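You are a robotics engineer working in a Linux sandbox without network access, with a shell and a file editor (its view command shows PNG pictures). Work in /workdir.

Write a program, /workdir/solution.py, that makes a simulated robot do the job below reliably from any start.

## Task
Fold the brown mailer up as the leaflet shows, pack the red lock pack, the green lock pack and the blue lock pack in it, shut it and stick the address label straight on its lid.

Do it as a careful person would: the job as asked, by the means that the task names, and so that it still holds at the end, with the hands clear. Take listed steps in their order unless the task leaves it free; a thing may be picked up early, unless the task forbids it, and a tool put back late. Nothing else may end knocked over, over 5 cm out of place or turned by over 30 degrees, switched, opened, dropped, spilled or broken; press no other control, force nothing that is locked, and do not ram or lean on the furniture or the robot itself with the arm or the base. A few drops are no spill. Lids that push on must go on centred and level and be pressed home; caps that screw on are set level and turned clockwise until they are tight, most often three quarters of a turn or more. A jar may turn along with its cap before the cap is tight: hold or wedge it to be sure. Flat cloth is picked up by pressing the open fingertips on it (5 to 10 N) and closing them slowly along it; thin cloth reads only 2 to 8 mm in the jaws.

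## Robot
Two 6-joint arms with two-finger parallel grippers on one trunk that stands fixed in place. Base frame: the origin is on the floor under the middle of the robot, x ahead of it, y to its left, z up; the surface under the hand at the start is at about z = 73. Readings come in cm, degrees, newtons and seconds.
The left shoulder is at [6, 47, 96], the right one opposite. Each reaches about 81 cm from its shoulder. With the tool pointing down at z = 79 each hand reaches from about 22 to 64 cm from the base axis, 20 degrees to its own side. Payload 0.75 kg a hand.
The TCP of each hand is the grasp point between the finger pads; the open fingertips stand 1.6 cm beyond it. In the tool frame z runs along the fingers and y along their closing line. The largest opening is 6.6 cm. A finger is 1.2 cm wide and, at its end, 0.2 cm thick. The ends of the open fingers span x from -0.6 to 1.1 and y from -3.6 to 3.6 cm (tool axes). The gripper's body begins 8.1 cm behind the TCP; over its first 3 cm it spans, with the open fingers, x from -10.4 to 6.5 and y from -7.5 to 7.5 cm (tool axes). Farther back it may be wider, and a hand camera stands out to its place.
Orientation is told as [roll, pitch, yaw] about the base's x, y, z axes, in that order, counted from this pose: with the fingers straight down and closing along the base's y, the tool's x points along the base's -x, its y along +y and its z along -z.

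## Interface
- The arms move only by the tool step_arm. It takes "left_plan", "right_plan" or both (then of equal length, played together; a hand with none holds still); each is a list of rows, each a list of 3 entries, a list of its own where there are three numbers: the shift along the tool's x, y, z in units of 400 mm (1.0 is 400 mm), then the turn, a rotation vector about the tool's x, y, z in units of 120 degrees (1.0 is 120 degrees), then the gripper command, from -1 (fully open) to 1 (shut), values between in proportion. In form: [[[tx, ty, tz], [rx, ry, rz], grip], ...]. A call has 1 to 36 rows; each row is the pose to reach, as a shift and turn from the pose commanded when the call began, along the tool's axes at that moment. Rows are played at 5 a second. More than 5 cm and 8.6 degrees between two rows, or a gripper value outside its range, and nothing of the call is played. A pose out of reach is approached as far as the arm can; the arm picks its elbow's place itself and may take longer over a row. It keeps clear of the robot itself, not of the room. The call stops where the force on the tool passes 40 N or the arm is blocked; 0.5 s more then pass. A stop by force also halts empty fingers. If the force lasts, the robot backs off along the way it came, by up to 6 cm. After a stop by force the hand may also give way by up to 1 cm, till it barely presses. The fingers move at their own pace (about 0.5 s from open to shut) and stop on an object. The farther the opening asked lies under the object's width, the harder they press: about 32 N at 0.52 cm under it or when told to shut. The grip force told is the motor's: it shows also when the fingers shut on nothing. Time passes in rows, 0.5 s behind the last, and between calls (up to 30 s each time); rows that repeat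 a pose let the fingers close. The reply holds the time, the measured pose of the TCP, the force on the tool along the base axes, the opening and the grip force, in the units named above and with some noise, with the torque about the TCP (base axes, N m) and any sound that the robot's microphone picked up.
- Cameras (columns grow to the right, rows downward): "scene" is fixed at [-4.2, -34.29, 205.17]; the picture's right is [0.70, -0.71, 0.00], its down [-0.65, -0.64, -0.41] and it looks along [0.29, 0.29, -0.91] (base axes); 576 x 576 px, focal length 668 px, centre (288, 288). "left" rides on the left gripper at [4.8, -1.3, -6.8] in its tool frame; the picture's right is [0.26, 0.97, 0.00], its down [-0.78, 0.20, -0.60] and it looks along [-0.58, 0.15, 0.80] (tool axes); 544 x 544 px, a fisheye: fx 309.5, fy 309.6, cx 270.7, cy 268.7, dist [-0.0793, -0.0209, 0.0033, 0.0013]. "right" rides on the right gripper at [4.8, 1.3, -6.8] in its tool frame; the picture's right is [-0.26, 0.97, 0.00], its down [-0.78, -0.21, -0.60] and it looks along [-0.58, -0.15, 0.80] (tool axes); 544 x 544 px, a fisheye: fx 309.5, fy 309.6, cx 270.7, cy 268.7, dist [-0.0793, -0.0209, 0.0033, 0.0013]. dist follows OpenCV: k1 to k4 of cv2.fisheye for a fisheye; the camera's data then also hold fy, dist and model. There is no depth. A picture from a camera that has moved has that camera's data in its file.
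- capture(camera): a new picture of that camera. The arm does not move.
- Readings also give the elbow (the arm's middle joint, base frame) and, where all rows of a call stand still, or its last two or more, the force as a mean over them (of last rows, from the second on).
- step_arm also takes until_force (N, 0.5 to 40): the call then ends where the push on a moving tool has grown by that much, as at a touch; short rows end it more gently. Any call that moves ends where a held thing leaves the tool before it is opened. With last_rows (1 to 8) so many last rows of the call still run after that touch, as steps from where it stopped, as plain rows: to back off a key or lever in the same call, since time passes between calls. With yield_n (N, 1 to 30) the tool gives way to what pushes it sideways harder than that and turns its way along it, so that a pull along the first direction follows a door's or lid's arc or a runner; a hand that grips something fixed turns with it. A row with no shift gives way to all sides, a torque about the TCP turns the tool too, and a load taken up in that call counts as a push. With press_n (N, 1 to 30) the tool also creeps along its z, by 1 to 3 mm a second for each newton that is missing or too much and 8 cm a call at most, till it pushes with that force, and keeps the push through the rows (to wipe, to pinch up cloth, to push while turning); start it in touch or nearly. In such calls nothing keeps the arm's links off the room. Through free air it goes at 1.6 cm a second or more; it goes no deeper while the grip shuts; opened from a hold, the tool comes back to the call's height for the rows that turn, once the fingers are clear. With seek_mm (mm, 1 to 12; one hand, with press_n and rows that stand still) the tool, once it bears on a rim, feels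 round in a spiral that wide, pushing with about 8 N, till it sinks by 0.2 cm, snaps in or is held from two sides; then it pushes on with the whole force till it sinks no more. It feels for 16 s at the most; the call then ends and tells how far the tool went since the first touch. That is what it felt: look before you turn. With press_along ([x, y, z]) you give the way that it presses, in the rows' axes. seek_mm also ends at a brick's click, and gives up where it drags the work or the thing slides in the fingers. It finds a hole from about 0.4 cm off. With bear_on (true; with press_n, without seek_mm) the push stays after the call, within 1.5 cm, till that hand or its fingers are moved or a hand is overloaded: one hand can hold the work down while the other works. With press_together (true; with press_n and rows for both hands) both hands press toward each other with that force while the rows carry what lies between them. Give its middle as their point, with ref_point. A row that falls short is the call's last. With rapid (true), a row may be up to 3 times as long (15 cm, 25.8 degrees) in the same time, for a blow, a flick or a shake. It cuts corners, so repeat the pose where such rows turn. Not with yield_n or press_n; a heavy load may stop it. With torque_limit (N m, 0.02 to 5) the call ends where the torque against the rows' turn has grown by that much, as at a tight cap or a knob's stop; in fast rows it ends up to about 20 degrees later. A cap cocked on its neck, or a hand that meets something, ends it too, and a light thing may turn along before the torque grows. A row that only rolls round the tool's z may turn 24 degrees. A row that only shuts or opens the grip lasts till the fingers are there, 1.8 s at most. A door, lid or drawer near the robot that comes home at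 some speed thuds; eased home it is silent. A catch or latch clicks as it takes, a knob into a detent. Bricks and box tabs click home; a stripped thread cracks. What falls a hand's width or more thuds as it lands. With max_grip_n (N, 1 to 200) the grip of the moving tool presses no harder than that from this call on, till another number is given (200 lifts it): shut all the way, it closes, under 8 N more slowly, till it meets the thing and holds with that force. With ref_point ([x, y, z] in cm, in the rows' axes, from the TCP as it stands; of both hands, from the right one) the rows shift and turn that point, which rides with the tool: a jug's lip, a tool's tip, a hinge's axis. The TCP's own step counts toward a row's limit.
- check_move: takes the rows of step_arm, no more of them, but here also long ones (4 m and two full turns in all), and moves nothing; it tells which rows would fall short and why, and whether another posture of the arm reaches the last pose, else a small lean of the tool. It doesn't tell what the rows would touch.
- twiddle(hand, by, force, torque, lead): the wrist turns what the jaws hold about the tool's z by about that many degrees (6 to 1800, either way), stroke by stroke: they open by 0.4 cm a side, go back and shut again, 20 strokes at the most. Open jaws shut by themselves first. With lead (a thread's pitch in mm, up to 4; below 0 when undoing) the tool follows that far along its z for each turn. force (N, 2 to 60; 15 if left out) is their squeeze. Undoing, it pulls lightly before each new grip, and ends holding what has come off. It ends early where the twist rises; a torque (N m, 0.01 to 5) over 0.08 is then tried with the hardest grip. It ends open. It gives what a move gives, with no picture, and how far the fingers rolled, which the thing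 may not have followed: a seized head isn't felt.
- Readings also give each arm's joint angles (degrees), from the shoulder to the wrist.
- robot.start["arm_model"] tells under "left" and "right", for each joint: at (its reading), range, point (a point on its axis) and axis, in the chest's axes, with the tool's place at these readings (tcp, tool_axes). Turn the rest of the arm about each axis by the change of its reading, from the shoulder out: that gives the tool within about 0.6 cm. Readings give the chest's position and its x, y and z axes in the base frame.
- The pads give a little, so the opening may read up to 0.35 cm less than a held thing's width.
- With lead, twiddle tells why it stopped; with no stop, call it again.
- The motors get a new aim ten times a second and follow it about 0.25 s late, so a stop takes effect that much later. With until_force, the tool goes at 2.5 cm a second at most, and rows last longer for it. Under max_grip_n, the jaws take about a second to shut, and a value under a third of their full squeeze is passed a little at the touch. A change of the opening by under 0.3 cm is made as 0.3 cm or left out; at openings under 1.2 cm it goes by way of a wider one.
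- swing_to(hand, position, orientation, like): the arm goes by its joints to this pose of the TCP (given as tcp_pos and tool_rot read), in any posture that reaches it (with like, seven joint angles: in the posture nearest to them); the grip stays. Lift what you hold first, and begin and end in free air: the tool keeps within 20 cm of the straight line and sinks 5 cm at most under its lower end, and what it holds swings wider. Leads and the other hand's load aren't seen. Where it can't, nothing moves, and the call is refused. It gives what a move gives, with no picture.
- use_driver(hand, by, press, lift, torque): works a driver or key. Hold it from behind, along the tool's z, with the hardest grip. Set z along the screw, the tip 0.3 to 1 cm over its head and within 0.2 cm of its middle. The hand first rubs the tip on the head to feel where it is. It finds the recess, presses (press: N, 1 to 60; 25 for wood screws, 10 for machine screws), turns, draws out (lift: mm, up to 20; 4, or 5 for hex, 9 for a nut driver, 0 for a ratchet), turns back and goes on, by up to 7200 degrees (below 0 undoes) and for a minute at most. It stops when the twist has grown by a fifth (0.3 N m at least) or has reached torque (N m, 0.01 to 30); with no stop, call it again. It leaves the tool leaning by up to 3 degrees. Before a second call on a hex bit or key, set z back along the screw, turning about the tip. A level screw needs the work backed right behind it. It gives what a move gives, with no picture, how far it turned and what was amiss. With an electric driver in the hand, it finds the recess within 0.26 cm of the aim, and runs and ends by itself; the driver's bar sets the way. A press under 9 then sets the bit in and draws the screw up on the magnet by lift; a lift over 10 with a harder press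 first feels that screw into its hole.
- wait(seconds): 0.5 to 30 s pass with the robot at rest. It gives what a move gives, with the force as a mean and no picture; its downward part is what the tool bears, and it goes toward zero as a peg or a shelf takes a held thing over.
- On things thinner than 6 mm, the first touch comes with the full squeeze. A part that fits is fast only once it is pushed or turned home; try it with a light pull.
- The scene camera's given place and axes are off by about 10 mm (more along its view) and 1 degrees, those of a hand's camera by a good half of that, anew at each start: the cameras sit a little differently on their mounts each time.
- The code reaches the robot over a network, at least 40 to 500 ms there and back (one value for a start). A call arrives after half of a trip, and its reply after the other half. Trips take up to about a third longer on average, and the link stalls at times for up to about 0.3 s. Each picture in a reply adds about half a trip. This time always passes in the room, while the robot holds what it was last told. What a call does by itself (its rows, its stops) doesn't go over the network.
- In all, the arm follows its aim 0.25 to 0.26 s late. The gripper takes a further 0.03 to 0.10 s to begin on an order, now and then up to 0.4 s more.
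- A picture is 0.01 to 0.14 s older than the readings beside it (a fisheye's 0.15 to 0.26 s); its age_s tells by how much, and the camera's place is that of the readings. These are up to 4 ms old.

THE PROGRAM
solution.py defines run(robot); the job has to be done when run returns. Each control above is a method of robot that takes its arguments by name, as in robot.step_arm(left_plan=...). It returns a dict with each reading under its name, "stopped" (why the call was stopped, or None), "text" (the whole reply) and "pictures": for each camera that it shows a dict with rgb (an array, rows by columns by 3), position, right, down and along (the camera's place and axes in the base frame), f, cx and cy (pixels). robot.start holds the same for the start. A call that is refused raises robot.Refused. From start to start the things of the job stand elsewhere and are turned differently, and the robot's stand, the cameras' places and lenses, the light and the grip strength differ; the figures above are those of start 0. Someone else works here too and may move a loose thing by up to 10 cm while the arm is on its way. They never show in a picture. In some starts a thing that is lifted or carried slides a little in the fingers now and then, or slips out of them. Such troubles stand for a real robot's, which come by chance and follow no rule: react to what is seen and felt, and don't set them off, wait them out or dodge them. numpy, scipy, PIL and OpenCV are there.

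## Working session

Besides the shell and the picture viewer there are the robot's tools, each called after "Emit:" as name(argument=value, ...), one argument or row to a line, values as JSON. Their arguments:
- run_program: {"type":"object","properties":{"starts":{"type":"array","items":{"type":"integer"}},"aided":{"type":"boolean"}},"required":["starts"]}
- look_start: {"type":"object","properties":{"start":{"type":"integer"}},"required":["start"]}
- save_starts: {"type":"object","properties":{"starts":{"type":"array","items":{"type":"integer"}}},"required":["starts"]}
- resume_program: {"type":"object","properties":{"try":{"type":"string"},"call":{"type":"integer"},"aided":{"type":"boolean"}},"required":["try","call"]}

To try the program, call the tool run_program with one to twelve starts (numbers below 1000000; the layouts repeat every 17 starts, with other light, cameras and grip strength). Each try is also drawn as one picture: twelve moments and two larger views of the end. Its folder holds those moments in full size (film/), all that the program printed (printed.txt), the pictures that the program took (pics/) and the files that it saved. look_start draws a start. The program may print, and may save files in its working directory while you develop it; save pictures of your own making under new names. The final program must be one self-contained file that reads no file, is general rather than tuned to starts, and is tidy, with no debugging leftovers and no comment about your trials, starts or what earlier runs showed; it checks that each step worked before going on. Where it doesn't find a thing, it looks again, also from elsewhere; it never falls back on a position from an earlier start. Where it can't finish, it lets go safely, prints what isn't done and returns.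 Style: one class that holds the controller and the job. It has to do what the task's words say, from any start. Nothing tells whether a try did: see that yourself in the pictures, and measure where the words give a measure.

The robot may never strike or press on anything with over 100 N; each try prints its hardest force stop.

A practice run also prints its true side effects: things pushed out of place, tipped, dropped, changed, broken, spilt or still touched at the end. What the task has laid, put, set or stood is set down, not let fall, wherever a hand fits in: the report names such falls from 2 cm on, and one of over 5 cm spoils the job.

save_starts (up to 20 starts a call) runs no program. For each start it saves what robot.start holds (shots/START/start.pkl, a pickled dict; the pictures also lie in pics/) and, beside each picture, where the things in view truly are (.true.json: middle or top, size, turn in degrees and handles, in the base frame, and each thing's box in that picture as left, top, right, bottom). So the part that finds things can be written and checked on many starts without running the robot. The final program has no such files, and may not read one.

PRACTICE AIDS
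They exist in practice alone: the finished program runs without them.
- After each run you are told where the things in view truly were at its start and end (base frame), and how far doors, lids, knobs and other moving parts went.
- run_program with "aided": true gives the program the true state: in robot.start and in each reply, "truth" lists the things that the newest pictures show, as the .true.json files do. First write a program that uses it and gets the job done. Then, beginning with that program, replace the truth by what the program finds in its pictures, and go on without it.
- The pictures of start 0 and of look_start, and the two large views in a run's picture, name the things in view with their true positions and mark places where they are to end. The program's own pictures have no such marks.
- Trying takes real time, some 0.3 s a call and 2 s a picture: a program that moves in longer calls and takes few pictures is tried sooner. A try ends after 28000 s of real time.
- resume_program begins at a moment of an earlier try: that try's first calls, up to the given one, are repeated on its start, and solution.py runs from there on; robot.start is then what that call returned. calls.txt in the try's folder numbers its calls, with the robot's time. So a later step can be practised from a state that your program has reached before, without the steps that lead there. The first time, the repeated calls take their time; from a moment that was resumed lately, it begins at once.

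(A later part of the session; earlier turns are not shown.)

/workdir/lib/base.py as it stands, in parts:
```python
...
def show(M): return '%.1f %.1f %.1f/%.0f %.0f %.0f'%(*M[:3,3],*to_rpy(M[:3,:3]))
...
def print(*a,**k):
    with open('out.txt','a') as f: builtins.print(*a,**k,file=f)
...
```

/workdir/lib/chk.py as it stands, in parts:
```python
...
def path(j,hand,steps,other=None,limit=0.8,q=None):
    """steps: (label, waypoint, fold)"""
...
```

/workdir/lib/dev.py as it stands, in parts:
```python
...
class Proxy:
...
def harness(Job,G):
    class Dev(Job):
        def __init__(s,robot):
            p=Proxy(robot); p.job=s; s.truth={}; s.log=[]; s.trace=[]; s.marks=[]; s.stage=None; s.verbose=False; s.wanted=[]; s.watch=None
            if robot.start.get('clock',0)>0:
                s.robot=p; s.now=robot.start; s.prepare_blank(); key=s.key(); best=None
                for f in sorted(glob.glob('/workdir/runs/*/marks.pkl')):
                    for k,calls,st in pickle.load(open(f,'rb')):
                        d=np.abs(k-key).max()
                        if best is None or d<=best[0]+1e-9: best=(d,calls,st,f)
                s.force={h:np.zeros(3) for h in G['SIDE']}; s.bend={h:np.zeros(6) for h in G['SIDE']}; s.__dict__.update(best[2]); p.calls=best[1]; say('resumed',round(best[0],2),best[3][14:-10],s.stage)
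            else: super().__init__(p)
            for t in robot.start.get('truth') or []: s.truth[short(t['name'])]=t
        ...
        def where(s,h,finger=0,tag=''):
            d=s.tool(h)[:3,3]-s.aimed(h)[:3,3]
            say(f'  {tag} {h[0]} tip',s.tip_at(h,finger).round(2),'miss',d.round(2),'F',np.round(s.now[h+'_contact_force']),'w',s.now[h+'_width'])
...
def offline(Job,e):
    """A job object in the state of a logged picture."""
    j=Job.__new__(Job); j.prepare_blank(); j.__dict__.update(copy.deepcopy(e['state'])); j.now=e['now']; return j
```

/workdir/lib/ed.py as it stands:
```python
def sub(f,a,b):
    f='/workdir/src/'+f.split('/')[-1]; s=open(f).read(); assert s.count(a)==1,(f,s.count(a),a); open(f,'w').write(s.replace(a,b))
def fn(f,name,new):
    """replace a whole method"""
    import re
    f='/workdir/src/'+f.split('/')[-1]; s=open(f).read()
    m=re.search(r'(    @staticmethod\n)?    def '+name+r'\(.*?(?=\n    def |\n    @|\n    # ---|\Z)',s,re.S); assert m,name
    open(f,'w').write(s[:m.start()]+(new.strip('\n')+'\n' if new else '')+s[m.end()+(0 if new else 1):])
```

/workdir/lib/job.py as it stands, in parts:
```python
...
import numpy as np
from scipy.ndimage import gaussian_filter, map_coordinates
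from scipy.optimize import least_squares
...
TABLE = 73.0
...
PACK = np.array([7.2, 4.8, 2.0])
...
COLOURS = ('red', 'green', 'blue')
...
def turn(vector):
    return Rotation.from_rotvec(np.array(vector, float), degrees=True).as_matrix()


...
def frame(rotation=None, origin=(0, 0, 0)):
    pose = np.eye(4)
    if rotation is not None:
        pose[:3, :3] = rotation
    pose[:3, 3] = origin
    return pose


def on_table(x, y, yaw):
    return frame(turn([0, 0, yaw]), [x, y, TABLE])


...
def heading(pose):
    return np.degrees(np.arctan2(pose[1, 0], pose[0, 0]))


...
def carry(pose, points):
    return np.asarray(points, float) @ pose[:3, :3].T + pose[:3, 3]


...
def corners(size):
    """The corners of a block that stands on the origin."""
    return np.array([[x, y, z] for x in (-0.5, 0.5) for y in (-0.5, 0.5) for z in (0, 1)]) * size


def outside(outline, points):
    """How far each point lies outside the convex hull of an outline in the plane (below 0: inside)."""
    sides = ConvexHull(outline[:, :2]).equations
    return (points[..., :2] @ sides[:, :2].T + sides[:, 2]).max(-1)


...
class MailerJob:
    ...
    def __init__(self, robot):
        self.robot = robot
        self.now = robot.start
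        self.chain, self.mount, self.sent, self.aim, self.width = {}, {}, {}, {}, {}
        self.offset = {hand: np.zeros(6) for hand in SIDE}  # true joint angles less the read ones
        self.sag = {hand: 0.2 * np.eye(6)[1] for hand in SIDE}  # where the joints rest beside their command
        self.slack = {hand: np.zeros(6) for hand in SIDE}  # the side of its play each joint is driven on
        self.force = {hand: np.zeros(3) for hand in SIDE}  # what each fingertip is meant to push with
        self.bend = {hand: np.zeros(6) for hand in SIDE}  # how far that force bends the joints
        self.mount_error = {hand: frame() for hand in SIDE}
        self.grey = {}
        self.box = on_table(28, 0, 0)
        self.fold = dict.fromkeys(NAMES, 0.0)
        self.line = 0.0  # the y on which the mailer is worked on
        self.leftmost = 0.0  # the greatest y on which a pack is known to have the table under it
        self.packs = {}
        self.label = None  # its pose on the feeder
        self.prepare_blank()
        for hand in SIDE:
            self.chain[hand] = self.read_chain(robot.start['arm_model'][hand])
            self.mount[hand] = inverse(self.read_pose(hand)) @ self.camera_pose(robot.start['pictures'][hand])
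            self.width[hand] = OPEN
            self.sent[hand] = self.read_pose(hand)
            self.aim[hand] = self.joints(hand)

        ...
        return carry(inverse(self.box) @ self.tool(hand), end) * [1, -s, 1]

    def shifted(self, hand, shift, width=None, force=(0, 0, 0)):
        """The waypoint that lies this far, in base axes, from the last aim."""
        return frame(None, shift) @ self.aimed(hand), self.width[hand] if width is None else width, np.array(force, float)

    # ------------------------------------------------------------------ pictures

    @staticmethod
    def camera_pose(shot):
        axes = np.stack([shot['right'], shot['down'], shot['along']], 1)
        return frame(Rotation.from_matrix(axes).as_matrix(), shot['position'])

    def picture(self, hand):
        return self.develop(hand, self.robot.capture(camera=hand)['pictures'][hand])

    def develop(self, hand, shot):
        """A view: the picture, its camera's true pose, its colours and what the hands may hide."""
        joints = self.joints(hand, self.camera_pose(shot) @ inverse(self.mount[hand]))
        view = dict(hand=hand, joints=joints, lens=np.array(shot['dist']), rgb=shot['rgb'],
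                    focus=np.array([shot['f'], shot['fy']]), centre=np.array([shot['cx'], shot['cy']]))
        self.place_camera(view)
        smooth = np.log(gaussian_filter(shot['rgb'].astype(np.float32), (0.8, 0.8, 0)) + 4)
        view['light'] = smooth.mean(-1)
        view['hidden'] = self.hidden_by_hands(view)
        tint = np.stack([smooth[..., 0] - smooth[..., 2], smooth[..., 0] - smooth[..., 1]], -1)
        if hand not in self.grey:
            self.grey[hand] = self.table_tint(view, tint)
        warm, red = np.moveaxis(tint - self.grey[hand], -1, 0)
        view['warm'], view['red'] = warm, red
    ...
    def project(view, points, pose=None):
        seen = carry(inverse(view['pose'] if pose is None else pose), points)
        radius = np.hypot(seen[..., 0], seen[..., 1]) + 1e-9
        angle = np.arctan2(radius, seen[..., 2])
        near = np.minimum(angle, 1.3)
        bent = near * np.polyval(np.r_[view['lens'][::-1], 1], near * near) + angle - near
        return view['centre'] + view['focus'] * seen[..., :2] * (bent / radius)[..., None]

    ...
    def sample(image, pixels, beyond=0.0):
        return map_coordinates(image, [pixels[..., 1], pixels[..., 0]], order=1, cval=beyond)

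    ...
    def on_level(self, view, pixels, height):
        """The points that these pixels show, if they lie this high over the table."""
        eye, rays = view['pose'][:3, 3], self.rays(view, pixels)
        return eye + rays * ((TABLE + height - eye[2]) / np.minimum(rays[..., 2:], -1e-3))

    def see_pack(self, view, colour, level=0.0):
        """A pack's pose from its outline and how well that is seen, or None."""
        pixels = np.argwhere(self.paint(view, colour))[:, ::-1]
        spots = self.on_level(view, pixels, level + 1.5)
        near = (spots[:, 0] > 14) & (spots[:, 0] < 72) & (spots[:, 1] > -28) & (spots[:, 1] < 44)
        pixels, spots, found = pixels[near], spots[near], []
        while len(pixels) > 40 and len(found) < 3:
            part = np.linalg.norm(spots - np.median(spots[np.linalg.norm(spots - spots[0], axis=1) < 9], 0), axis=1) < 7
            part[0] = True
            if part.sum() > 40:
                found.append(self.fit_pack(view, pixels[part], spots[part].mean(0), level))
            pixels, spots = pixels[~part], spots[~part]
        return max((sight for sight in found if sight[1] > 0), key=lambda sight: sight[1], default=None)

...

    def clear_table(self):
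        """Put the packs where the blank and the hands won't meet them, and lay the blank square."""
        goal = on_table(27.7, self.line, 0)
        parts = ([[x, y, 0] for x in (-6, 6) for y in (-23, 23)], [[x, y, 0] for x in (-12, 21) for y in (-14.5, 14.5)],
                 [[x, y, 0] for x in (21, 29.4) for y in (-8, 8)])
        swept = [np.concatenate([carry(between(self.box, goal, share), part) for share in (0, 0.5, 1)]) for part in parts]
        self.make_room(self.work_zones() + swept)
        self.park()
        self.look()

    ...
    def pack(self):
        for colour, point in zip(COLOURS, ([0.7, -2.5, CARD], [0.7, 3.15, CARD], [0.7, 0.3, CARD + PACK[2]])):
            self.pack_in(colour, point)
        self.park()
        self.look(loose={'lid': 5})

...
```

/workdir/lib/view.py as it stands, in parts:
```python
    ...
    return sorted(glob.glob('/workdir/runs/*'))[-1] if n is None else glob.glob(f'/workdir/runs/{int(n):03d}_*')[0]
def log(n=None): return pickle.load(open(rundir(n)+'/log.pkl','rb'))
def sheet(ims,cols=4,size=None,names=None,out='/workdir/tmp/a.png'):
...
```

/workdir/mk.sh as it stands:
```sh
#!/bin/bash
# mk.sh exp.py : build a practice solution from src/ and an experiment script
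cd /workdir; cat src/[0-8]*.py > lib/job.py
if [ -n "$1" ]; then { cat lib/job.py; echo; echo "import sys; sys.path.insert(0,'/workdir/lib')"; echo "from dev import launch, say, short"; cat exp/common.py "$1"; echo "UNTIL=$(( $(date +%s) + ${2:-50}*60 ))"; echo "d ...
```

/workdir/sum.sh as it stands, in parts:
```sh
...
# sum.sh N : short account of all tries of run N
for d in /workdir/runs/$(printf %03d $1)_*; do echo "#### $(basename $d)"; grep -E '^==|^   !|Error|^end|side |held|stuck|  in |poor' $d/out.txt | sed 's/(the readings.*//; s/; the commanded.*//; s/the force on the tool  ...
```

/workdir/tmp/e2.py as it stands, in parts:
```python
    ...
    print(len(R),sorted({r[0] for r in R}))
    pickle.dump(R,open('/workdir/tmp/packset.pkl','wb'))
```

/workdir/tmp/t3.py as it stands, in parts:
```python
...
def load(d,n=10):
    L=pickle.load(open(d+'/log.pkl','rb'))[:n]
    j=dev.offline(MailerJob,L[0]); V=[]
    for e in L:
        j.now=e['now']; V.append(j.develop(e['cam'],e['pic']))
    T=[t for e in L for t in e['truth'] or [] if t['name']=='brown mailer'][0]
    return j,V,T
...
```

View /workdir/tmp/a.png

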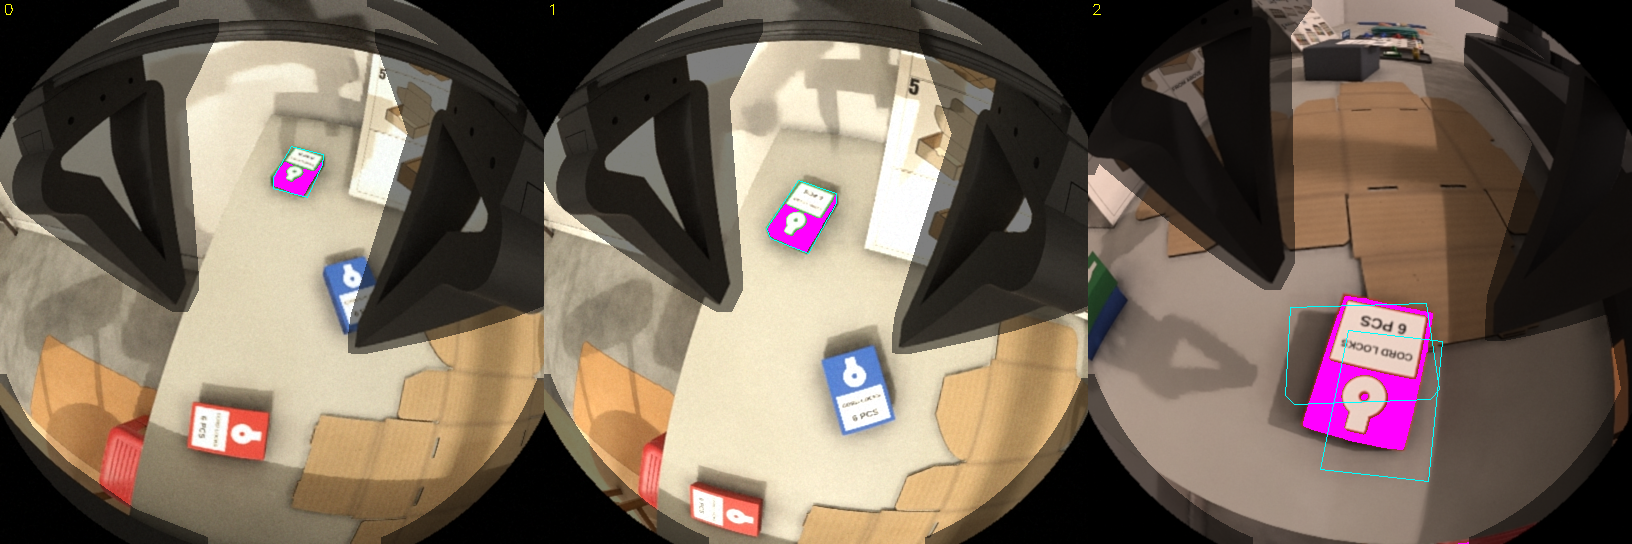

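```bash
cd /workdir && python3 - <<'E'
import sys; sys.path.insert(0,'lib')
from ed import *
fn('25_things.py','paint','''
    @staticmethod
    def patches(view, colour):
        """The pixels of each patch that has a pack's colour; the thin rim round its print shows that only faintly."""
        warm, red = view['warm'], view['red']
        strength = np.minimum(*{'red': (red / 0.7, warm / 0.7), 'green': (-red / 0.4, (warm - red) / 0.1),
                                'blue': (-warm / 0.55, (red - warm) / 0.25)}[colour])
        strength = strength * (view['hidden'] < 0.5) * (view['light'] > 2.6)
        strong, faint = strength > 1, (strength > 0.4) & (view['light'] > 4.0)
        faint &= ~binary_dilation(strong, iterations=3)
        count, parts = cv2.connectedComponents(binary_dilation(strong | faint, iterations=3).astype(np.uint8))
        return [np.argwhere((parts == part) & (strong | faint))[:, ::-1]
                for part in np.flatnonzero(np.bincount(parts[strong], minlength=count) > 60)]
''')
fn('25_things.py','see_pack','''
    def see_pack(self, view, colour, level=None):
        """A pack's pose from its outline and how well that is seen, or None; it may lie on another pack."""
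        sights = []
        for pixels in self.patches(view, colour):
            x, y, _ = self.on_level(view, pixels, PACK[2]).mean(0)
            tops = [pack[2, 3] + PACK[2] - TABLE for name, pack in self.packs.items()
                    if name != colour and np.hypot(*pack[:2, 3] - [x, y]) < 6]
            if 14 < x < 72 and -28 < y < 44:
                sights += [self.fit_pack(view, pixels, height) for height in ([0.0, *tops] if level is None else [level])]
        return max((sight for sight in sights if sight[1] > 0), key=lambda sight: sight[1], default=None)
''')
fn('25_things.py','fit_pack','''
    def fit_pack(self, view, pixels, level):
        """The pack that fits a patch best, and a score that is 0 unless its outline and its white print show."""
        def filled(points):
            hull = cv2.convexHull(np.round(points * 8).astype(np.int32))
            return cv2.fillConvexPoly(np.zeros(view['hidden'].shape, np.uint8), hull, 1, shift=3)

        def pose(x):
            return frame(turn([0, 0, x[2]]), [x[0], x[1], TABLE + level])

        def outline(x):
            return self.project(view, carry(pose(x), corners(PACK)))

        seen, clear = filled(pixels), view['hidden'] < 0.5
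        rim = np.argwhere(seen > cv2.erode(seen, np.ones((3, 3), np.uint8)))[::2, ::-1]
        free = self.sample(cv2.dilate(view['hidden'], np.ones((7, 7), np.uint8)), rim) < 0.5
        middle = self.on_level(view, rim, level + 1.5).mean(0)

        def misses(x):
            miss = outside(outline(x), rim)
            return np.r_[np.where(free, miss, np.maximum(miss, 0)), 0.3 * (x[:2] - middle[:2])]

        x = min((least_squares(misses, [*middle[:2], yaw], loss='soft_l1', x_scale=[1, 1, 15], max_nfev=20)
                 for yaw in (0, 60, 120)), key=lambda fit: fit.cost).x
        model, top = filled(outline(x)), filled(outline(x)[1::2]) & clear
        overlap = (seen & model)[clear].sum() / max(1, (seen | model)[clear].sum())
        shown = model[clear].sum() / max(1, model.sum())
        white = (np.hypot(view['warm'], view['red']) < 0.25) & (view['light'] > np.median(self.sample(view['light'], pixels)) + 0.4)
        printed = (white & top).sum() > 0.15 * top.sum()
        self.dbg=(overlap,shown,(white & top).sum()/max(1,top.sum()))
        return pose(x), (overlap > 0.78 and shown > 0.6 and printed) * (overlap * shown) ** 3 * np.sqrt(seen.sum())
''')
sub('00_head.py','from scipy.ndimage import gaussian_filter, map_coordinates','from scipy.ndimage import binary_dilation, gaussian_filter, map_coordinates')
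E
./mk.sh; cat > tmp/e5.py <<'E'
import sys; sys.path.insert(0,'/workdir/lib')
import view,pickle,glob,numpy as np,dev,job
from job import *
np.set_printoptions(precision=2,suppress=True,linewidth=200)
job.say=lambda *a:None
R=pickle.load(open('/workdir/tmp/packset.pkl','rb')); n=0; errs=[]; W=[]; miss=[]
for name,i,e in R:
    j=dev.offline(MailerJob,e); v=j.develop('left',e['pic'])
    f=j.fit_pack; D=[]
    def g(*a):
        o=f(*a); D.append((o,j.dbg)); return o
    j.fit_pack=g
    T={t['name'].split()[0]:t for t in e['truth'] if 'pack' in t['name']}
    for c in COLOURS:
        D.clear(); s=j.see_pack(v,c); t=T.get(c)
        for o,d in D:
            if t is None or np.hypot(*(o[0][:2,3]-t['centre'][:2]))>2.5:
                if d[0]>0.7 and d[1]>0.5: print('  false cand',name,i,c,o[0][:3,3],np.array(d),round(o[1]))
        if t is None: continue
        P=on_table(*t['centre'][:2],t['yaw']+90); P[2,3]=t['centre'][2]-1
        vis=(j.sample(v['hidden'],j.project(v,carry(P,corners(PACK))),1)<.5).all()
        cov=any(k!=c and np.hypot(*np.subtract(u['centre'][:2],t['centre'][:2]))<6 and u['centre'][2]>t['centre'][2]+1 for k,u in T.items())
        if s is None:
            if vis and not cov and t['centre'][2]>70: print('missed',name,i,e['tag'],c,t['centre'],[np.array(d) for o,d in D])
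        else:
            err=np.r_[s[0][:3,3]-P[:3,3],(heading(s[0])-heading(P)+90)%180-90]; errs.append(err); d=[d for o,d in D if o[1]==s[1]][0]; W.append(d)
            if np.abs(err/[1.2,1.2,.8,8]).max()>1: print('off',name,i,e['tag'],c,t['centre'],err,np.array(d))
print(len(errs),np.percentile(np.abs(errs),[50,95],axis=0),np.percentile(W,[0,2,50],axis=0))
E
time python3 tmp/e5.py | cut -c1-200
```

```text
  false cand uns/091_start1 12 red [44.37 36.39 73.  ] [0.91 0.56 0.  ] 0
off uns/091_start1 15 survey green [56.7, 19.8, 76.0] [ 2.17 -0.61 -2.    0.89] [0.94 1.   0.55]
missed ns/091_start13 10 None green [31.2, 22.1, 74.0] [array([0.94, 1.  , 0.11])]
missed ns/091_start13 10 None blue [40.6, 22.2, 74.0] [array([0.96, 1.  , 0.09])]
  false cand ns/091_start21 15 red [29.6  35.88 73.  ] [0.89 0.94 0.  ] 0
off ns/091_start21 16 survey green [55.7, 18.9, 74.0] [ 1.31 -0.11  0.   -2.3 ] [0.93 1.   0.6 ]
off ns/091_start21 16 survey blue [55.6, 27.2, 74.0] [ 1.45  0.18  0.   -0.16] [0.95 1.   0.49]
  false cand ns/091_start21 17 red [58.34 18.48 73.  ] [0.91 1.   0.48] 36
  false cand uns/093_start1 41 blue [31.27 -2.28 73.  ] [0.87 1.   0.51] 34
  false cand ns/094_start18 13 red [44.28 36.76 73.  ] [0.97 0.57 0.  ] 0
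  false cand ns/094_start18 16 green [59.58 18.89 73.  ] [0.95 1.   0.62] 38
off ns/094_start18 16 survey green [56.9, 20.0, 76.0] [ 2.68 -1.11 -2.    0.97] [0.95 1.   0.62]
  false cand ns/094_start20 14 red [22.7  28.89 73.  ] [0.98 1.   0.  ] 0
  false cand ns/094_start20 17 red [20.79 28.78 73.  ] [0.82 0.95 0.  ] 0
  false cand ns/094_start20 18 green [62.01 18.93 73.  ] [0.78 1.   0.6 ] 0
missed ns/094_start20 82 fold_right_side green [60.5, 12.5, 78.0] [array([0.71, 1.  , 0.51])]
  false cand ns/094_start20 83 red [49.04 30.09 73.  ] [0.78 0.99 0.  ] 0
missed ns/094_start20 83 fold_right_side green [60.5, 12.5, 78.0] [array([0.68, 1.  , 0.57])]
missed ns/094_start20 88 fold_right_side blue [59.7, 14.5, 74.0] []
  false cand ns/094_start20 92 blue [32.15 -1.83 73.  ] [0.87 1.   0.47] 34
  false cand ns/094_start24 14 red [37.07 31.06 73.  ] [0.85 0.6  0.  ] 0
  false cand ns/094_start24 15 red [22.54 30.36 73.  ] [0.94 0.82 0.  ] 0
  false cand ns/094_start24 15 green [61.62 24.19 73.  ] [0.89 1.   0.6 ] 30
  false cand ns/094_start24 16 red [61.86 22.05 73.  ] [0.88 0.99 0.4 ] 26
  false cand ns/094_start24 16 red [59.58 22.65 75.  ] [0.9  0.96 0.4 ] 25
off ns/094_start24 16 survey red [56.9, 22.8, 78.0] [ 4.96 -0.75 -4.    1.49] [0.88 0.99 0.4 ]
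off ns/094_start27 16 survey red [54.3, 17.7, 76.0] [ 1.95 -0.97 -2.    0.28] [0.93 1.   0.5 ]
missed ns/094_start27 16 survey blue [63.7, 17.7, 74.0] [array([0.65, 1.  , 0.64])]
  false cand ns/094_start28 21 red [25.45 39.5  73.  ] [0.99 0.7  0.  ] 0
  false cand ns/094_start30 15 red [21.81 33.82 73.  ] [0.82 1.   0.  ] 0
  false cand ns/094_start30 16 red [59.33 13.24 73.  ] [0.94 1.   0.52] 37
off ns/094_start30 16 survey red [57.2, 14.8, 76.0] [ 2.13 -1.56 -2.   -1.17] [0.94 1.   0.52]
  false cand ns/094_start30 74 blue [32.28 -1.73 73.  ] [0.88 1.   0.4 ] 35
  false cand uns/095_start1 12 red [44.53 36.39 73.  ] [0.91 0.56 0.  ] 0
off uns/095_start1 15 survey green [56.8, 19.9, 76.0] [ 2.38 -0.67 -2.    1.21] [0.93 1.   0.55]
  false cand ns/095_start11 18 red [26.67 39.31 73.  ] [0.75 0.94 0.  ] 0
  false cand ns/095_start14 15 green [63.1  19.25 73.  ] [0.82 1.   0.48] 24
  false cand ns/095_start14 15 green [60.79 19.8  75.  ] [0.94 1.   0.5 ] 36
off ns/095_start14 15 survey green [57.9, 19.8, 78.0] [ 2.89  0.   -2.   -0.64] [0.94 1.   0.5 ]
  false cand ns/095_start15 14 green [59.48 16.92 73.  ] [0.96 1.   0.19] 31
off ns/095_start15 14 survey green [56.1, 17.8, 76.0] [ 3.38 -0.88 -2.   -0.02] [0.96 1.   0.19]
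off ns/095_start15 15 survey green [56.1, 17.8, 76.0] [ 1.9  -0.25 -2.   -1.09] [0.94 1.   0.56]
  false cand ns/095_start15 16 green [59.41 16.96 73.  ] [0.97 1.   0.22] 34
off ns/095_start15 16 survey green [56.1, 17.8, 76.0] [ 3.31 -0.84 -2.    0.95] [0.97 1.   0.22]
  false cand ns/095_start15 18 green [59.45 16.91 73.  ] [0.96 1.   0.22] 33
off ns/095_start15 18 survey green [56.1, 17.8, 76.0] [ 3.35 -0.89 -2.    0.74] [0.96 1.   0.22]
  false cand ns/095_start15 20 green [59.48 16.93 73.  ] [0.97 1.   0.22] 33
off ns/095_start15 20 survey green [56.1, 17.8, 76.0] [ 3.38 -0.87 -2.    0.26] [0.97 1.   0.22]
  false cand ns/095_start15 22 green [59.36 16.92 73.  ] [0.97 1.   0.23] 35
off ns/095_start15 22 survey green [56.1, 17.8, 76.0] [ 3.26 -0.88 -2.    0.51] [0.97 1.   0.23]
  false cand ns/095_start19 14 red [26.83 34.31 73.  ] [0.83 1.   0.  ] 0
off ns/095_start19 65 fold_right_side blue [56.0, 14.8, 76.0] [-0.08 -0.07 -2.    0.71] [0.8  1.   0.56]
missed ns/095_start19 66 fold_right_side blue [56.0, 14.8, 76.0] [array([0.78, 1.  , 0.6 ])]
  false cand ns/095_start19 74 red [40.19 33.89 73.  ] [0.83 0.64 0.  ] 0
  false cand ns/095_start19 77 blue [31.86 -1.1  73.  ] [0.85 1.   0.47] 33
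missed ns/095_start22 10 None blue [47.7, 21.5, 74.2] [array([0.96, 1.  , 0.14])]
missed ns/095_start22 11 None blue [47.7, 21.5, 74.2] [array([0.97, 1.  , 0.12])]
missed ns/095_start22 13 survey blue [47.7, 21.5, 74.2] [array([0.97, 1.  , 0.11])]
  false cand ns/095_start22 14 red [29.32 38.53 73.  ] [0.75 0.99 0.03] 0
  false cand ns/095_start22 15 red [19.06 39.22 73.  ] [0.77 0.68 0.  ] 0
off ns/095_start22 16 survey red [55.9, 23.0, 76.0] [ 2.35 -0.48 -2.    1.16] [0.94 0.98 0.54]
missed ns/095_start22 78 fold_right_side blue [56.8, 31.2, 74.0] [array([0.98, 1.  , 0.08])]
missed ns/095_start22 80 fold_right_side blue [31.9, 1.9, 76.3] [array([0.74, 1.  , 0.09]), array([0.96, 1.  , 0.07]), array([0.96, 1.  , 0.07])]
  false cand ns/095_start22 81 blue [32.24 -0.89 73.  ] [0.86 1.   0.28] 34
  false cand ns/095_start26 16 red [25.85 34.06 73.  ] [0.89 0.99 0.  ] 0
  false cand ns/095_start26 16 green [59.6 25.  73. ] [0.85 1.   0.5 ] 28
off ns/095_start26 16 survey green [56.3, 25.4, 76.0] [ 3.3  -0.4  -2.   -0.15] [0.85 1.   0.5 ]
  false cand ns/095_start26 17 red [60.83 24.86 73.  ] [0.91 0.92 0.6 ] 20
  false cand ns/095_start29 15 red [22.7  34.36 73.  ] [0.92 0.91 0.  ] 0
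  false cand ns/095_start29 17 red [58.79 19.51 73.  ] [0.88 1.   0.51] 33
  false cand ns/095_start29 74 blue [32.28 -0.77 73.  ] [0.83 1.   0.51] 32
  false cand uns/095_start3 13 red [23.56 28.64 73.  ] [0.75 1.   0.  ] 0
  false cand uns/095_start3 14 green [61.51 11.64 73.  ] [0.81 1.   0.52] 24
off uns/095_start3 14 survey green [57.0, 13.7, 78.0] [ 2.26 -1.06 -2.    0.41] [0.93 1.   0.53]
missed uns/095_start7 13 survey blue [50.7, 10.7, 74.3] [array([0.97, 1.  , 0.06])]
missed uns/095_start7 14 survey green [46.4, 23.3, 74.0] [array([0.95, 1.  , 0.09])]
  false cand uns/095_start7 20 red [18.64 29.11 73.  ] [0.8  0.54 0.  ] 0
  false cand uns/095_start7 21 red [58.24 20.87 73.  ] [0.95 1.   0.53] 39
off uns/095_start7 21 survey red [55.7, 21.0, 76.0] [ 2.54 -0.13 -2.    1.79] [0.95 1.   0.53]
off uns/095_start8 12 None green [64.4, 24.0, 74.0] [1.48 0.15 0.   5.2 ] [0.79 1.   0.67]
off uns/095_start8 19 None green [64.4, 24.0, 74.0] [ -0.07   1.69   0.   -89.19] [0.88 1.   0.52]
348 [[0.24 0.18 0.   0.51]
 [1.47 0.62 1.4  1.95]] [[0.79 0.62 0.17]
 [0.87 0.72 0.21]
 [0.96 1.   0.45]]
real	0m31.360s
user	0m30.891s
sys	0m0.822s
```

```bash
cd /workdir && cat > tmp/e6.py <<'E'
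import sys,glob; sys.path.insert(0,'/workdir/lib')
import view,pickle,numpy as np
from job import *
for d in sorted(glob.glob('/workdir/runs/09[45]*')):
    r=d[-11:].split('/')[-1]; L=pickle.load(open(d+'/log.pkl','rb')); last={}; out=[]
    M={m[2]['stage']:m[2] for m in pickle.load(open(d+'/marks.pkl','rb'))}
    if 'clear_table' not in M: continue
    for i,e in enumerate(L):
        if e['tag'] in (None,'survey'): 
            for t in e['truth'] or []:
                if 'pack' in t['name']: last[t['name'][0]]=t['centre']
            base=dict(last); continue
        if e['tag']=='fold_right_side': break
        for t in e['truth'] or []:
            if 'pack' in t['name']:
                k=t['name'][0]
                if np.linalg.norm(np.subtract(t['centre'],last[k]))>0.4: out.append(f"{i}:{e['tag']} {k}{t['centre']}"); last[k]=t['centre']
    S=M['survey']
    print(d.split('/')[-1],'leftmost %.1f'%S['leftmost'],'box',S['box'][:2,3].round(0),round(heading(S['box'])),{k[0]:(*p[:2,3].round(0).astype(int).tolist(),round(heading(p))) for k,p in S['packs'].items()},'->',{k[0]:(*p[:3,3].round(0).astype(int).tolist(),round(heading(p))) for k,p in M['clear_table']['packs'].items()},*out[:4])
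E
python3 tmp/e6.py | tr -d "'" | cut -c1-330
```

```text
094_start18 leftmost 27.6 box [26.  3.] 21 {r: (43, 15, 97), g: (31, 28, -60), b: (52, 28, 76)} -> {r: (57, 20, 73, -90), g: (57, 20, 75, 90), b: (57, 28, 73, 90)}
094_start20 leftmost 20.4 box [ 27. -12.] 24 {r: (32, 10, -20), g: (29, 20, 111), b: (56, 14, 128)} -> {r: (57, 20, 75, 90), g: (57, 20, 77, -90), b: (57, 20, 73, 90)} 45:fold_front r[59.8, 14.4, 76.0] 45:fold_front g[60.5, 12.5, 78.0] 45:fold_front b[59.8, 14.5, 74.0]
094_start24 leftmost 23.3 box [31. -5.] 38 {r: (29, 18, -11), g: (47, 23, 13), b: (51, 11, 33)} -> {r: (57, 23, 77, -90), g: (57, 23, 75, -90), b: (57, 23, 73, -90)}
094_start27 leftmost 17.6 box [ 30. -12.] 10 {r: (28, 18, 72), g: (41, 15, -23), b: (64, 17, 150)} -> {r: (54, 18, 75, 90), g: (54, 18, 73, 90), b: (64, 17, 73, 150)}
094_start28 leftmost 32.3 box [27.  9.] -14 {b: (59, 32, 8), r: (54, 19, 29), g: (26, 32, 82)} -> {b: (59, 32, 73, 8), r: (56, 24, 73, 90), g: (56, 16, 73, 90)} 24:clear_table g[52.3, 16.5, 74.2] 28:clear_table g[52.8, 16.1, 74.0]
094_start30 leftmost 22.6 box [24. -6.] 8 {r: (21, 23, 103), g: (31, 22, 15), b: (40, 22, -3)} -> {r: (57, 15, 75, -90), g: (57, 15, 73, 90), b: (56, 23, 73, 90)}
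095_start1 leftmost 27.7 box [26.  3.] 21 {r: (43, 16, 97), g: (31, 28, 120), b: (52, 28, 76)} -> {r: (57, 20, 73, -90), g: (57, 20, 75, -90), b: (57, 28, 73, 90)}
095_start11 leftmost 32.1 box [27.  9.] -14 {b: (59, 32, -173), r: (54, 19, 29), g: (27, 32, 82)} -> {b: (59, 32, 73, -173), r: (56, 24, 73, 90), g: (56, 16, 73, 90)} 21:clear_table g[52.6, 16.6, 74.2] 25:clear_table g[53.1, 16.2, 74.0]
095_start14 leftmost 20.9 box [26. -6.] -9 {g: (41, 21, 111), r: (46, 11, -148), b: (58, 20, -40)} -> {g: (58, 20, 77, 140), r: (58, 20, 75, 140), b: (58, 20, 73, -40)} 34:fold_front r[60.7, 14.1, 76.0] 34:fold_front g[59.6, 13.4, 78.0] 34:fold_front b[61.0, 14.8, 74.0]
095_start19 leftmost 28.5 box [24. -5.] -2 {r: (39, 19, 103), g: (52, 22, -176), b: (36, 29, 18)} -> {r: (56, 21, 73, 90), g: (57, 29, 73, 90), b: (56, 21, 75, 90)} 32:fold_front r[55.9, 14.5, 74.0] 32:fold_front b[56.0, 14.8, 76.0]
095_start22 leftmost 31.0 box [26.  4.] 18 {g: (39, 31, 26), b: (48, 21, 30), r: (28, 30, 5)} -> {g: (56, 23, 73, 90), b: (57, 31, 73, 90), r: (56, 23, 75, 90)}
095_start23 leftmost 28.2 box [27. -3.] -6 {r: (33, 27, 165), b: (50, 14, 54), g: (60, 28, 123)} -> {r: (57, 15, 73, -90), b: (54, 23, 73, 90), g: (60, 28, 73, 123)}
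095_start26 leftmost 25.5 box [30.  0.] 23 {g: (50, 15, 87), b: (57, 16, 83), r: (32, 26, 96)} -> {g: (56, 26, 75, 90), b: (56, 26, 73, 90), r: (56, 26, 77, 90)} 36:fold_front r[58.2, 18.3, 78.0] 36:fold_front g[57.4, 19.1, 76.0] 36:fold_front b[57.1, 19.9, 74.0]
095_start29 leftmost 27.9 box [31. -3.] -17 {g: (41, 25, 106), b: (53, 18, 83), r: (30, 28, 105)} -> {g: (56, 20, 73, 90), b: (57, 28, 73, 90), r: (56, 20, 75, 90)}
095_start3 leftmost 20.3 box [ 27. -12.] 24 {r: (32, 10, -19), g: (29, 20, -69), b: (56, 14, -49)} -> {r: (56, 14, 75, -49), g: (56, 14, 77, 131), b: (56, 14, 73, -49)} 33:fold_front g[58.4, 6.7, 74.0]
095_start7 leftmost 29.4 box [31. -5.] 38 {g: (47, 23, 11), r: (31, 29, 5), b: (51, 11, 33)} -> {g: (56, 21, 73, 90), r: (56, 21, 75, 90), b: (57, 29, 73, 90)}Traceback (most recent call last):
  File "/workdir/tmp/e6.py", line 6, in <module>
    M={m[2]['stage']:m[2] for m in pickle.load(open(d+'/marks.pkl','rb'))}
                                               ~~~~^^^^^^^^^^^^^^^^^^^^^
FileNotFoundError: [Errno 2] No such file or directory: '/workdir/runs/095_start8/marks.pkl'
```

```bash
cd /workdir && for s in 23 14 19; do echo "#### $s"; awk '/== open_sides/{f=1} f{print; n++} n>27{exit}' runs/095_start$s/out.txt | grep -v "^   clamp" | sed 's/(the readings.*//; s/; the commanded.*//' | cut -c1-210; done
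```

```text
#### 23
== open_sides @177 t=386.4 12:03
  pic44 : Lfront ear 147, Rtop 1, Rinner 13, Rfront ear -26, front 83, Rback ear -32, Lback ear -32 | box 37.4 1.1 73.1 -2.0 tilt 0
  pic46 : Lback ear 144, Rtop 1, Rinner 13, Rfront ear -26, Lfront ear 81, back 87, Rback ear -32 | box 37.4 1.1 73.1 -2.0 tilt 0
  look48 [37.4  0.9] -2.4 err [ 0.  -0.2 -0.4] good 671/795 Lfront ear 75/77 Lback ear 75/78 front 82/None back 84/None lid -26/None Linner 14/14
== fold_left_ears @196 t=431.0 12:04
  [6.9 6.7] l tip [-0.29  7.31  6.95] miss [0.51 0.38 0.24] F [-4.  8.  6.] w 6.59
  pic49 : Linner 38, Ltop 58, Rfront ear -16, front 92, Louter 90, Lfront ear 90, Lback ear 92, back 81, Rtop 1 | box 37.2 1.4 73.1 -2.0 tilt 0
  [6.7 6.7] l tip [-0.58  7.03  6.66] miss [ 0.23  0.34 -0.04] F [ 3. -2.  5.] w 0.38
  [5.8 6.7] l tip [-0.62  6.04  6.7 ] miss [ 0.19  0.22 -0.  ] F [-5. 10.  4.] w 0.41
  [5.6 6.7] l tip [-0.83  5.67  6.62] miss [-0.    0.04 -0.06] F [  7. -11.  -2.] w 6.58
  [5.3 4.8] l tip [-0.69  5.27  4.94] miss [ 0.12 -0.03  0.15] F [-5.  8.  5.] w 4.61
  pic50 : Linner 60, Ltop 60, Louter 90, Lfront ear 90, Lback ear 101, Rfront ear -16, front 91, back 84, Rtop 1 | box 37.2 1.5 73.1 -2.0 tilt 0
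  [7.3 1.3] l tip [-0.81  7.18  1.4 ] miss [-0.01 -0.08  0.1 ] F [ 2. -4.  6.] w 2.69
  [9.  1.6] l tip [-0.74  9.26  1.36] miss [ 0.08  0.3  -0.24] F [  7. -12.  -8.] w 0.84
  pic51 : Louter 90, Linner 111, Lfront ear 90, Ltop 69, Lback ear 90, Rfront ear -17, front 91, Rtop 1, back 84 | box 37.4 1.3 73.2 -2.0 tilt 0
   !213 [469.9] stopped in row 5 (left hand): the force on the tool passed its limit at 47 N 
   !215 [472.3] stopped in row 3 (left hand): the force on the tool passed its limit at 47 N 
   !217 [475.3] stopped in row 7 (left hand): the force on the tool passed its limit at 42 N 
   !219 [477.4] stopped in row 3 (left hand): the force on the tool passed its limit at 46 N 
   side left clicks 0 [0.61 0.63]
  look53 [38.1  1.1] -3.0 err  good 533/759 lid -27/None Rinner 15/None Rfront ear -21/None Rback ear -33/None Louter 41/None Linner 70/None back 86/None
  [5.6 6.3] l tip [-0.64  5.64  6.39] miss [ 0.15 -0.    0.07] F [-7.  6.  2.] w 6.51
  [5.3 4.8] l tip [-0.54  4.76  5.29] miss [ 0.26 -0.05  0.46] F [-8. 11.  9.] w 5.59
  pic54 : Linner 124, Ltop -11, Louter 84, Lfront ear 89, Lback ear 89, Rfront ear -15, front 91, back 87, Rtop 1 | box 38.0 1.7 73.1 -3.0 tilt 0
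  [7.3 1.3] l tip [-0.26  7.41  1.56] miss [0.52 0.01 0.25] F [ 1. -2.  5.] w 2.44
  [9.  1.6] l tip [-0.19  9.36  1.41] miss [ 0.62  0.37 -0.19] F [ 8. -9. -6.] w 0.81
  pic55 : Louter 90, Linner 122, Lfront ear 90, Ltop 57, Lback ear 90, Rfront ear -16, front 91, Rtop 1, back 87 | box 38.2 1.5 73.1 -3.0 tilt 0
#### 14
== open_sides @217 t=537.5 12:07
  pic49 : Lfront ear 148, Rtop 1, Rinner 17, Rfront ear -26, front 82, Rback ear -45, Lback ear -45 | box 38.5 1.0 73.1 -2.0 tilt 0
  pic51 : Lback ear 144, Rtop 1, Rinner 17, Lfront ear 82, Rfront ear -26, back 87, Rback ear -45 | box 38.5 1.0 73.1 -2.0 tilt 0
  look53 [38.8  1.3] -1.6 err [0.3 0.3 0.4] good 732/855 Lfront ear 73/76 Lback ear 78/80 front 81/None back 86/None lid -29/None Linner 25/25
== fold_left_ears @236 t=586.3 12:08
  [6.9 6.7] l tip [-0.19  7.25  7.09] miss [0.6  0.33 0.38] F [-7.  9.  8.] w 6.59
  pic54 : Linner 52, Ltop 41, front 92, Rfront ear -15, Louter 90, Lback ear 90, Lfront ear 90, back 83, Rtop 1 | box 38.3 1.1 73.1 -2.0 tilt 0
  [6.7 6.7] l tip [-0.27  6.78  7.11] miss [0.51 0.11 0.39] F [-0.  0.  5.] w 0.32
  [5.8 6.7] l tip [-0.19  5.97  7.13] miss [0.59 0.13 0.43] F [-6. 11.  3.] w 0.34
  [5.6 6.7] l tip [-0.23  5.59  7.25] miss [ 0.53 -0.03  0.52] F [  8. -12.  -1.] w 6.55
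  [5.3 4.8] l tip [-0.21  5.38  5.21] miss [0.57 0.07 0.4 ] F [-7.  9.  5.] w 4.6
  pic55 : Ltop 57, Linner 61, Louter 90, Lfront ear 90, Lback ear 90, front 92, Rfront ear -15, back 83, Rtop 1 | box 38.3 1.2 73.1 -2.0 tilt 0
  [7.3 1.3] l tip [-0.42  7.19  1.6 ] miss [ 0.35 -0.13  0.29] F [ 2. -4.  4.] w 2.55
  [9.  1.6] l tip [-0.37  9.07  1.52] miss [ 0.42  0.11 -0.09] F [  8. -11.  -9.] w 0.84
  pic56 : Louter 90, Linner 110, Lfront ear 90, Ltop 70, Lback ear 90, front 91, Rfront ear -15, Rtop 1, back 83 | box 38.4 1.0 73.2 -2.0 tilt 0
   !254 [629.9] stopped in row 6 (left hand): the force on the tool passed its limit at 51 N 
   !256 [632.5] stopped in row 4 (left hand): the force on the tool passed its limit at 50 N 
   !258 [636.1] stopped in row 8 (left hand): the force on the tool passed its limit at 45 N 
   !260 [638.5] stopped in row 3 (left hand): the force on the tool passed its limit at 47 N 
   side left clicks 0 [0.63 0.7 ]
  look58 [39.3  1.4] -2.2 err  good 576/785 lid -30/None Rinner 17/None Rfront ear -24/None Rback ear -45/None Louter 45/None Linner 64/None back 85/None
  [5.6 6.3] l tip [-0.56  5.71  6.59] miss [0.23 0.04 0.28] F [-6.  8.  2.] w 6.46
  [5.3 4.8] l tip [-0.38  5.41  5.04] miss [0.39 0.1  0.22] F [-7. 10.  2.] w 4.6
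  pic59 : Linner 75, Ltop 47, Louter 85, Lfront ear 89, Lback ear 89, front 90, Rfront ear -15, back 84, Rtop 1 | box 38.8 1.3 73.1 -3.0 tilt 0
  [7.3 1.3] l tip [-0.43  7.14  1.47] miss [ 0.34 -0.2   0.16] F [ 1. -4.  5.] w 2.51
  [9.  1.6] l tip [-0.44  9.16  1.4 ] miss [ 0.35  0.2  -0.2 ] F [  6. -10.  -4.] w 0.82
  pic60 : Louter 90, Linner 112, Lfront ear 90, Ltop 68, Lback ear 90, front 90, Rfront ear -15, back 84, Rtop 1 | box 39.0 1.2 73.2 -2.0 tilt 0
#### 19
== open_sides @186 t=433.8 12:03
  pic43 : Lfront ear 149, Rtop 1, Rinner 21, Rfront ear -26, front 82, Rback ear -34, Lback ear -34, back 86 | box 37.6 1.4 73.1 -3.0 tilt 0
  pic45 : Lback ear 148, Rtop 1, Rinner 21, Rfront ear -26, Lfront ear 82, back 86, Rback ear -34, Lwing 16 | box 37.6 1.4 73.1 -3.0 tilt 0
  look47 [37.6  1.3] -2.3 err [ 0.  -0.1  0.7] good 703/814 Lfront ear 79/82 Lback ear 79/81 front 81/None back 83/None lid -27/None Linner 15/16
== fold_left_ears @205 t=480.6 12:04
  [6.9 6.7] l tip [-0.31  7.27  6.97] miss [0.5  0.35 0.25] F [-5. 10.  7.] w 6.56
  pic48 : Linner 36, Ltop 56, Rfront ear -17, front 90, Louter 90, Lback ear 91, Lfront ear 90, back 82, Rtop 1 | box 37.3 1.5 73.1 -3.0 tilt 0
  [6.7 6.7] l tip [-0.37  6.98  6.85] miss [0.42 0.25 0.16] F [ 2. -2.  5.] w 0.44
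  [5.8 6.7] l tip [-0.44  5.84  6.81] miss [0.34 0.04 0.11] F [-5.  9.  3.] w 0.44
  [5.6 6.7] l tip [-0.42  5.8   6.96] miss [0.35 0.17 0.26] F [  6. -10.  -2.] w 6.58
  [5.3 4.8] l tip [-0.44  5.32  5.03] miss [ 0.34 -0.01  0.23] F [-6.  8.  3.] w 4.58
  pic49 : Ltop 78, Linner 40, Louter 90, Lfront ear 90, Lback ear 92, Rfront ear -18, front 90, back 83, Rtop 1 | box 37.3 1.5 73.1 -3.0 tilt 0
  [7.3 1.3] l tip [-0.6   7.06  1.6 ] miss [ 0.16 -0.25  0.28] F [ 2. -4.  8.] w 2.57
  [9.  1.6] l tip [-0.4   9.18  1.76] miss [0.39 0.21 0.16] F [ 4. -4. -6.] w 0.81
  pic50 : Louter 90, Linner 110, Lfront ear 90, Ltop 70, Lback ear 90, Rfront ear -21, front 90, Rtop 1, back 86 | box 37.5 1.4 73.1 -3.0 tilt 0
   !223 [524.7] heard: click, click
   side left clicks 2 [0.84 0.54]
  look52 [38.   1.3] -2.7 err  good 634/737 lid -30/None Rinner 20/None Rfront ear -23/None Rback ear -34/None
== fold_left_side @230 t=538.9 12:06
  look53 [35.8  9.7] 0.0 err [-0.1 -0.2  0. ] good 306/349 lid -30/-29 Rinner 21/None Rfront ear -21/-21 Rback ear -35/None
   ?236 {'r platform': 0.5}
   ?237 {'r platform': 0.2}
  pic55 : Lfront ear 90, Louter 90, Linner 99, Rfront ear 159, Ltop 82, Lback ear 90, front 90, Rtop 1, Rback ear -34 | box 36.0 10.2 73.2 -1.0 tilt 0
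   ?242 {'r reach': 0.2}
  pic57 : Lfront ear 90, Louter 90, Linner 99, Rback ear 138, Ltop 82, Lback ear 90, Rfront ear 88, back 88 | box 36.2 10.3 73.2 1.0 tilt 0
   ?245 {'r reach': 0.2}
  look58 [36.2  9.9] 0.6 err [ 0.1 -0.3  0.6] good 326/375 Rfront ear 91/88 Rback ear 76/None lid -29/-29 Rinner 22/None
```

```bash
cd /workdir && python3 - <<'E'
import glob,re
for d in sorted(glob.glob('runs/09[1-5]*')):
    try: T=open(d+'/out.txt').read().split('\n')
    except: continue
    cur=[]
    for l in T:
        if l.startswith('   bear'):
            m=re.match(r'\s+bear (\S+) (\S+) \[(.*)\]',l); cur.append(f"{float(m[1]):.0f}:{m[2]}/{float(m[3].split(',')[2]):.0f}")
        elif cur and l.startswith('   !'): cur.append('STOP')
        elif cur and l.startswith('  pic'): cur.append('|'+' '.join(re.findall(r'(?:lid|Lback ear|(?<![LR])back) -?\d+',l)))
        elif cur and l.startswith('  look'):
            print(d[5:],*cur,'=>',*re.findall(r'(?:lid|Lback ear|(?<![LR])back) -?\d+',l)); cur=[]
E
grep -n -A12 "def bear_down" runs/094_start18/solution.py; grep -n -A13 "def set_back_wall" runs/094_start18/solution.py | grep -n "pace\|bear"
```

```text
091_start1 8:0.88/19 15:0.01/24 15:-0.19/23 14:-0.19/13 12:-0.12/7 12:-0.09/7 12:-0.07/7 12:-0.07/7 12:-0.05/6 |lid -44 Lback ear -14 => back 78 lid -18 Lback ear -6
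091_start21 8:2.85/25 26:0.66/25 26:0.38/21 26:0.24/21 26:0.14/20 26:0.03/20 26:0.01/19 26:-0.02/18 26:-0.07/18 |lid -49 Lback ear -33 => back 83 lid -20 Lback ear -15
093_start1 10:0.89/27 17:0.47/30 21:0.16/31 22:-0.11/29 22:-0.46/25 |Lback ear -78 lid -60 => back 94 lid -28 Lback ear -44
094_start20 10:0.59/27 15:0.14/28 16:-0.15/26 15:-0.18/17 13:-0.14/11 |lid -49 Lback ear -34 => back 84 lid -22 Lback ear -17
094_start20 10:1.27/31 20:0.52/33 23:-0.08/29 23:-0.12/30 23:-0.15/31 |Lback ear -79 lid -60 => back 94 lid -29 Lback ear -45
094_start27 10:3.08/0 STOP 23:1.28/5 23:0.55/34 23:0.23/31 23:-0.03/28 |Lback ear -79 lid -61 => back 94 lid -29 Lback ear -44
094_start28 10:1.01/28 18:0.5/31 22:0.17/32 23:-0.03/30 23:-0.43/26 |Lback ear -78 lid -59 => back 94 lid -28 Lback ear -45
094_start30 10:2.86/0 23:0.59/35 23:0.19/33 23:-0.03/29 23:-0.26/27 |Lback ear -77 lid -60 => back 92 lid -28 Lback ear -43
095_start1 8:2.55/1 12:0.56/28 16:0.23/26 18:-0.01/27 18:-0.18/25 16:-0.21/14 15:-0.17/10 |lid -50 Lback ear -35 => back 84 lid -22 Lback ear -18
095_start1 8:1.34/31 12:0.96/27 16:0.26/24 18:0.12/26 19:0.1/28 19:0.08/28 19:0.07/28 |lid -61 Lback ear -79 => back 94 lid -28 Lback ear -45
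095_start14 8:0.66/27 12:0.3/26 14:0.04/28 14:-0.11/25 14:-0.33/23 12:-0.41/10 9:-0.35/7 |Lback ear -41 lid -52 => back 85 lid -24 Lback ear -23
095_start14 8:1.17/27 12:0.67/24 16:0.14/22 17:0.06/22 17:0.03/22 17:0.02/24 17:0.02/24 |Lback ear -79 lid -60 => back 94 lid -27 Lback ear -44
095_start19 8:1.06/24 12:0.7/26 16:0.39/29 19:0.16/30 20:-0.06/28 20:-0.52/23 16:-0.6/6 |Lback ear -61 lid -57 => back 89 lid -27 Lback ear -34
095_start22 8:0.53/18 12:0.24/20 14:0.02/20 14:-0.1/18 14:-0.18/17 12:-0.17/11 11:-0.04/4 |lid -42 Lback ear -19 => back 81 lid -18 Lback ear -10
095_start22 8:0.96/22 12:0.68/23 16:0.37/23 19:0.01/24 19:-0.49/18 15:-0.32/1 12:-0.22/2 |lid -52 Lback ear -56 => back 88 lid -23 Lback ear -32
095_start23 8:1.11/26 12:0.77/26 16:0.5/29 20:0.27/30 22:0.05/30 22:-0.32/26 20:-0.46/8 |Lback ear -59 lid -55 => back 89 lid -26 Lback ear -32
095_start26 8:1.37/2 12:0.09/25 12:-0.1/23 12:-0.25/21 10:-0.14/8 9:-0.03/10 9:0.01/10 |lid -42 Lback ear -11 => back 76 lid -17 Lback ear -5
095_start26 8:1.65/32 12:1.39/33 STOP 16:1.52/6 STOP 20:1.44/7 STOP 23:1.3/5 STOP 23:1.09/5 STOP 23:0.53/4 |lid -54 Lback ear -58 => back 88 lid -24 Lback ear -33
095_start29 8:1.1/25 12:0.76/26 16:0.43/29 19:0.2/28 21:-0.09/28 21:-0.58/21 16:-0.67/6 |Lback ear -66 lid -58 => back 89 lid -25 Lback ear -36
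095_start3 8:0.87/22 12:0.52/25 16:0.22/28 18:-0.03/27 18:-0.19/24 16:-0.22/11 14:-0.17/10 |lid -49 Lback ear -35 => back 84 lid -22 Lback ear -19
095_start7 8:1.01/25 12:0.67/24 16:0.4/26 19:0.15/26 20:-0.02/27 20:-0.3/26 18:-0.31/10 |lid -52 Lback ear -51 => back 87 lid -23 Lback ear -27
1189:    def bear_down(self, hand, pose):
1190-        """Press a wall over till the shut hand is at this pose, and give the crease time to set."""
1191-        force = 10
1192-        for _ in range(5):
1193-            self.move(**{hand: (pose, 0.0, -force * UP)}, pace=1.0, touching=True, rest=3)
1194-            miss = self.tool(hand)[2, 3] - pose[2, 3]
1195-            say('   bear',round(force,1),round(miss,2),self.now[hand+'_contact_force'])
1196-            force = np.clip(force + 8 * miss * (abs(miss) > 0.12), 4, 23)
1197-        self.now = self.robot.wait(seconds=14)
1198-        self.peek(hand)
1199-
1200-    def lid_pinch(self, wall, lid, width):
1201-        """The left hand's waypoint with its far pad flat on the back of the lid."""
4:1208-        self.move(left=[self.lid_pinch(92, 0, width) for width in (5, 0.3)], pace=1.0, touching=True)
7:1211-        way = [self.lid_pinch(wall, 98 - wall, 0.3)[0] for wall in np.linspace(98, peak, 8)]
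8:1212-        self.move(left=[(pose, 0.0, np.zeros(3)) for pose in way[:-1]], pace=1.0, touching=True)
9:1213-        self.bear_down('left', way[-1])
10:1214-        self.move(left=[(pose, 0.0, np.zeros(3)) for pose in way[:-4:-1]], pace=1.5, touching=True)
11:1215-        self.move(left=[self.lid_pinch(118, -26, 2.5), self.lid_pinch(100, -30, 5)], pace=1.5, touching=True)
13:1217-        self.move(left=[self.fork(self.fold['back'], [18.5, y, -2]) for y in (7, 18)], pace=2.0, touching=True)
```

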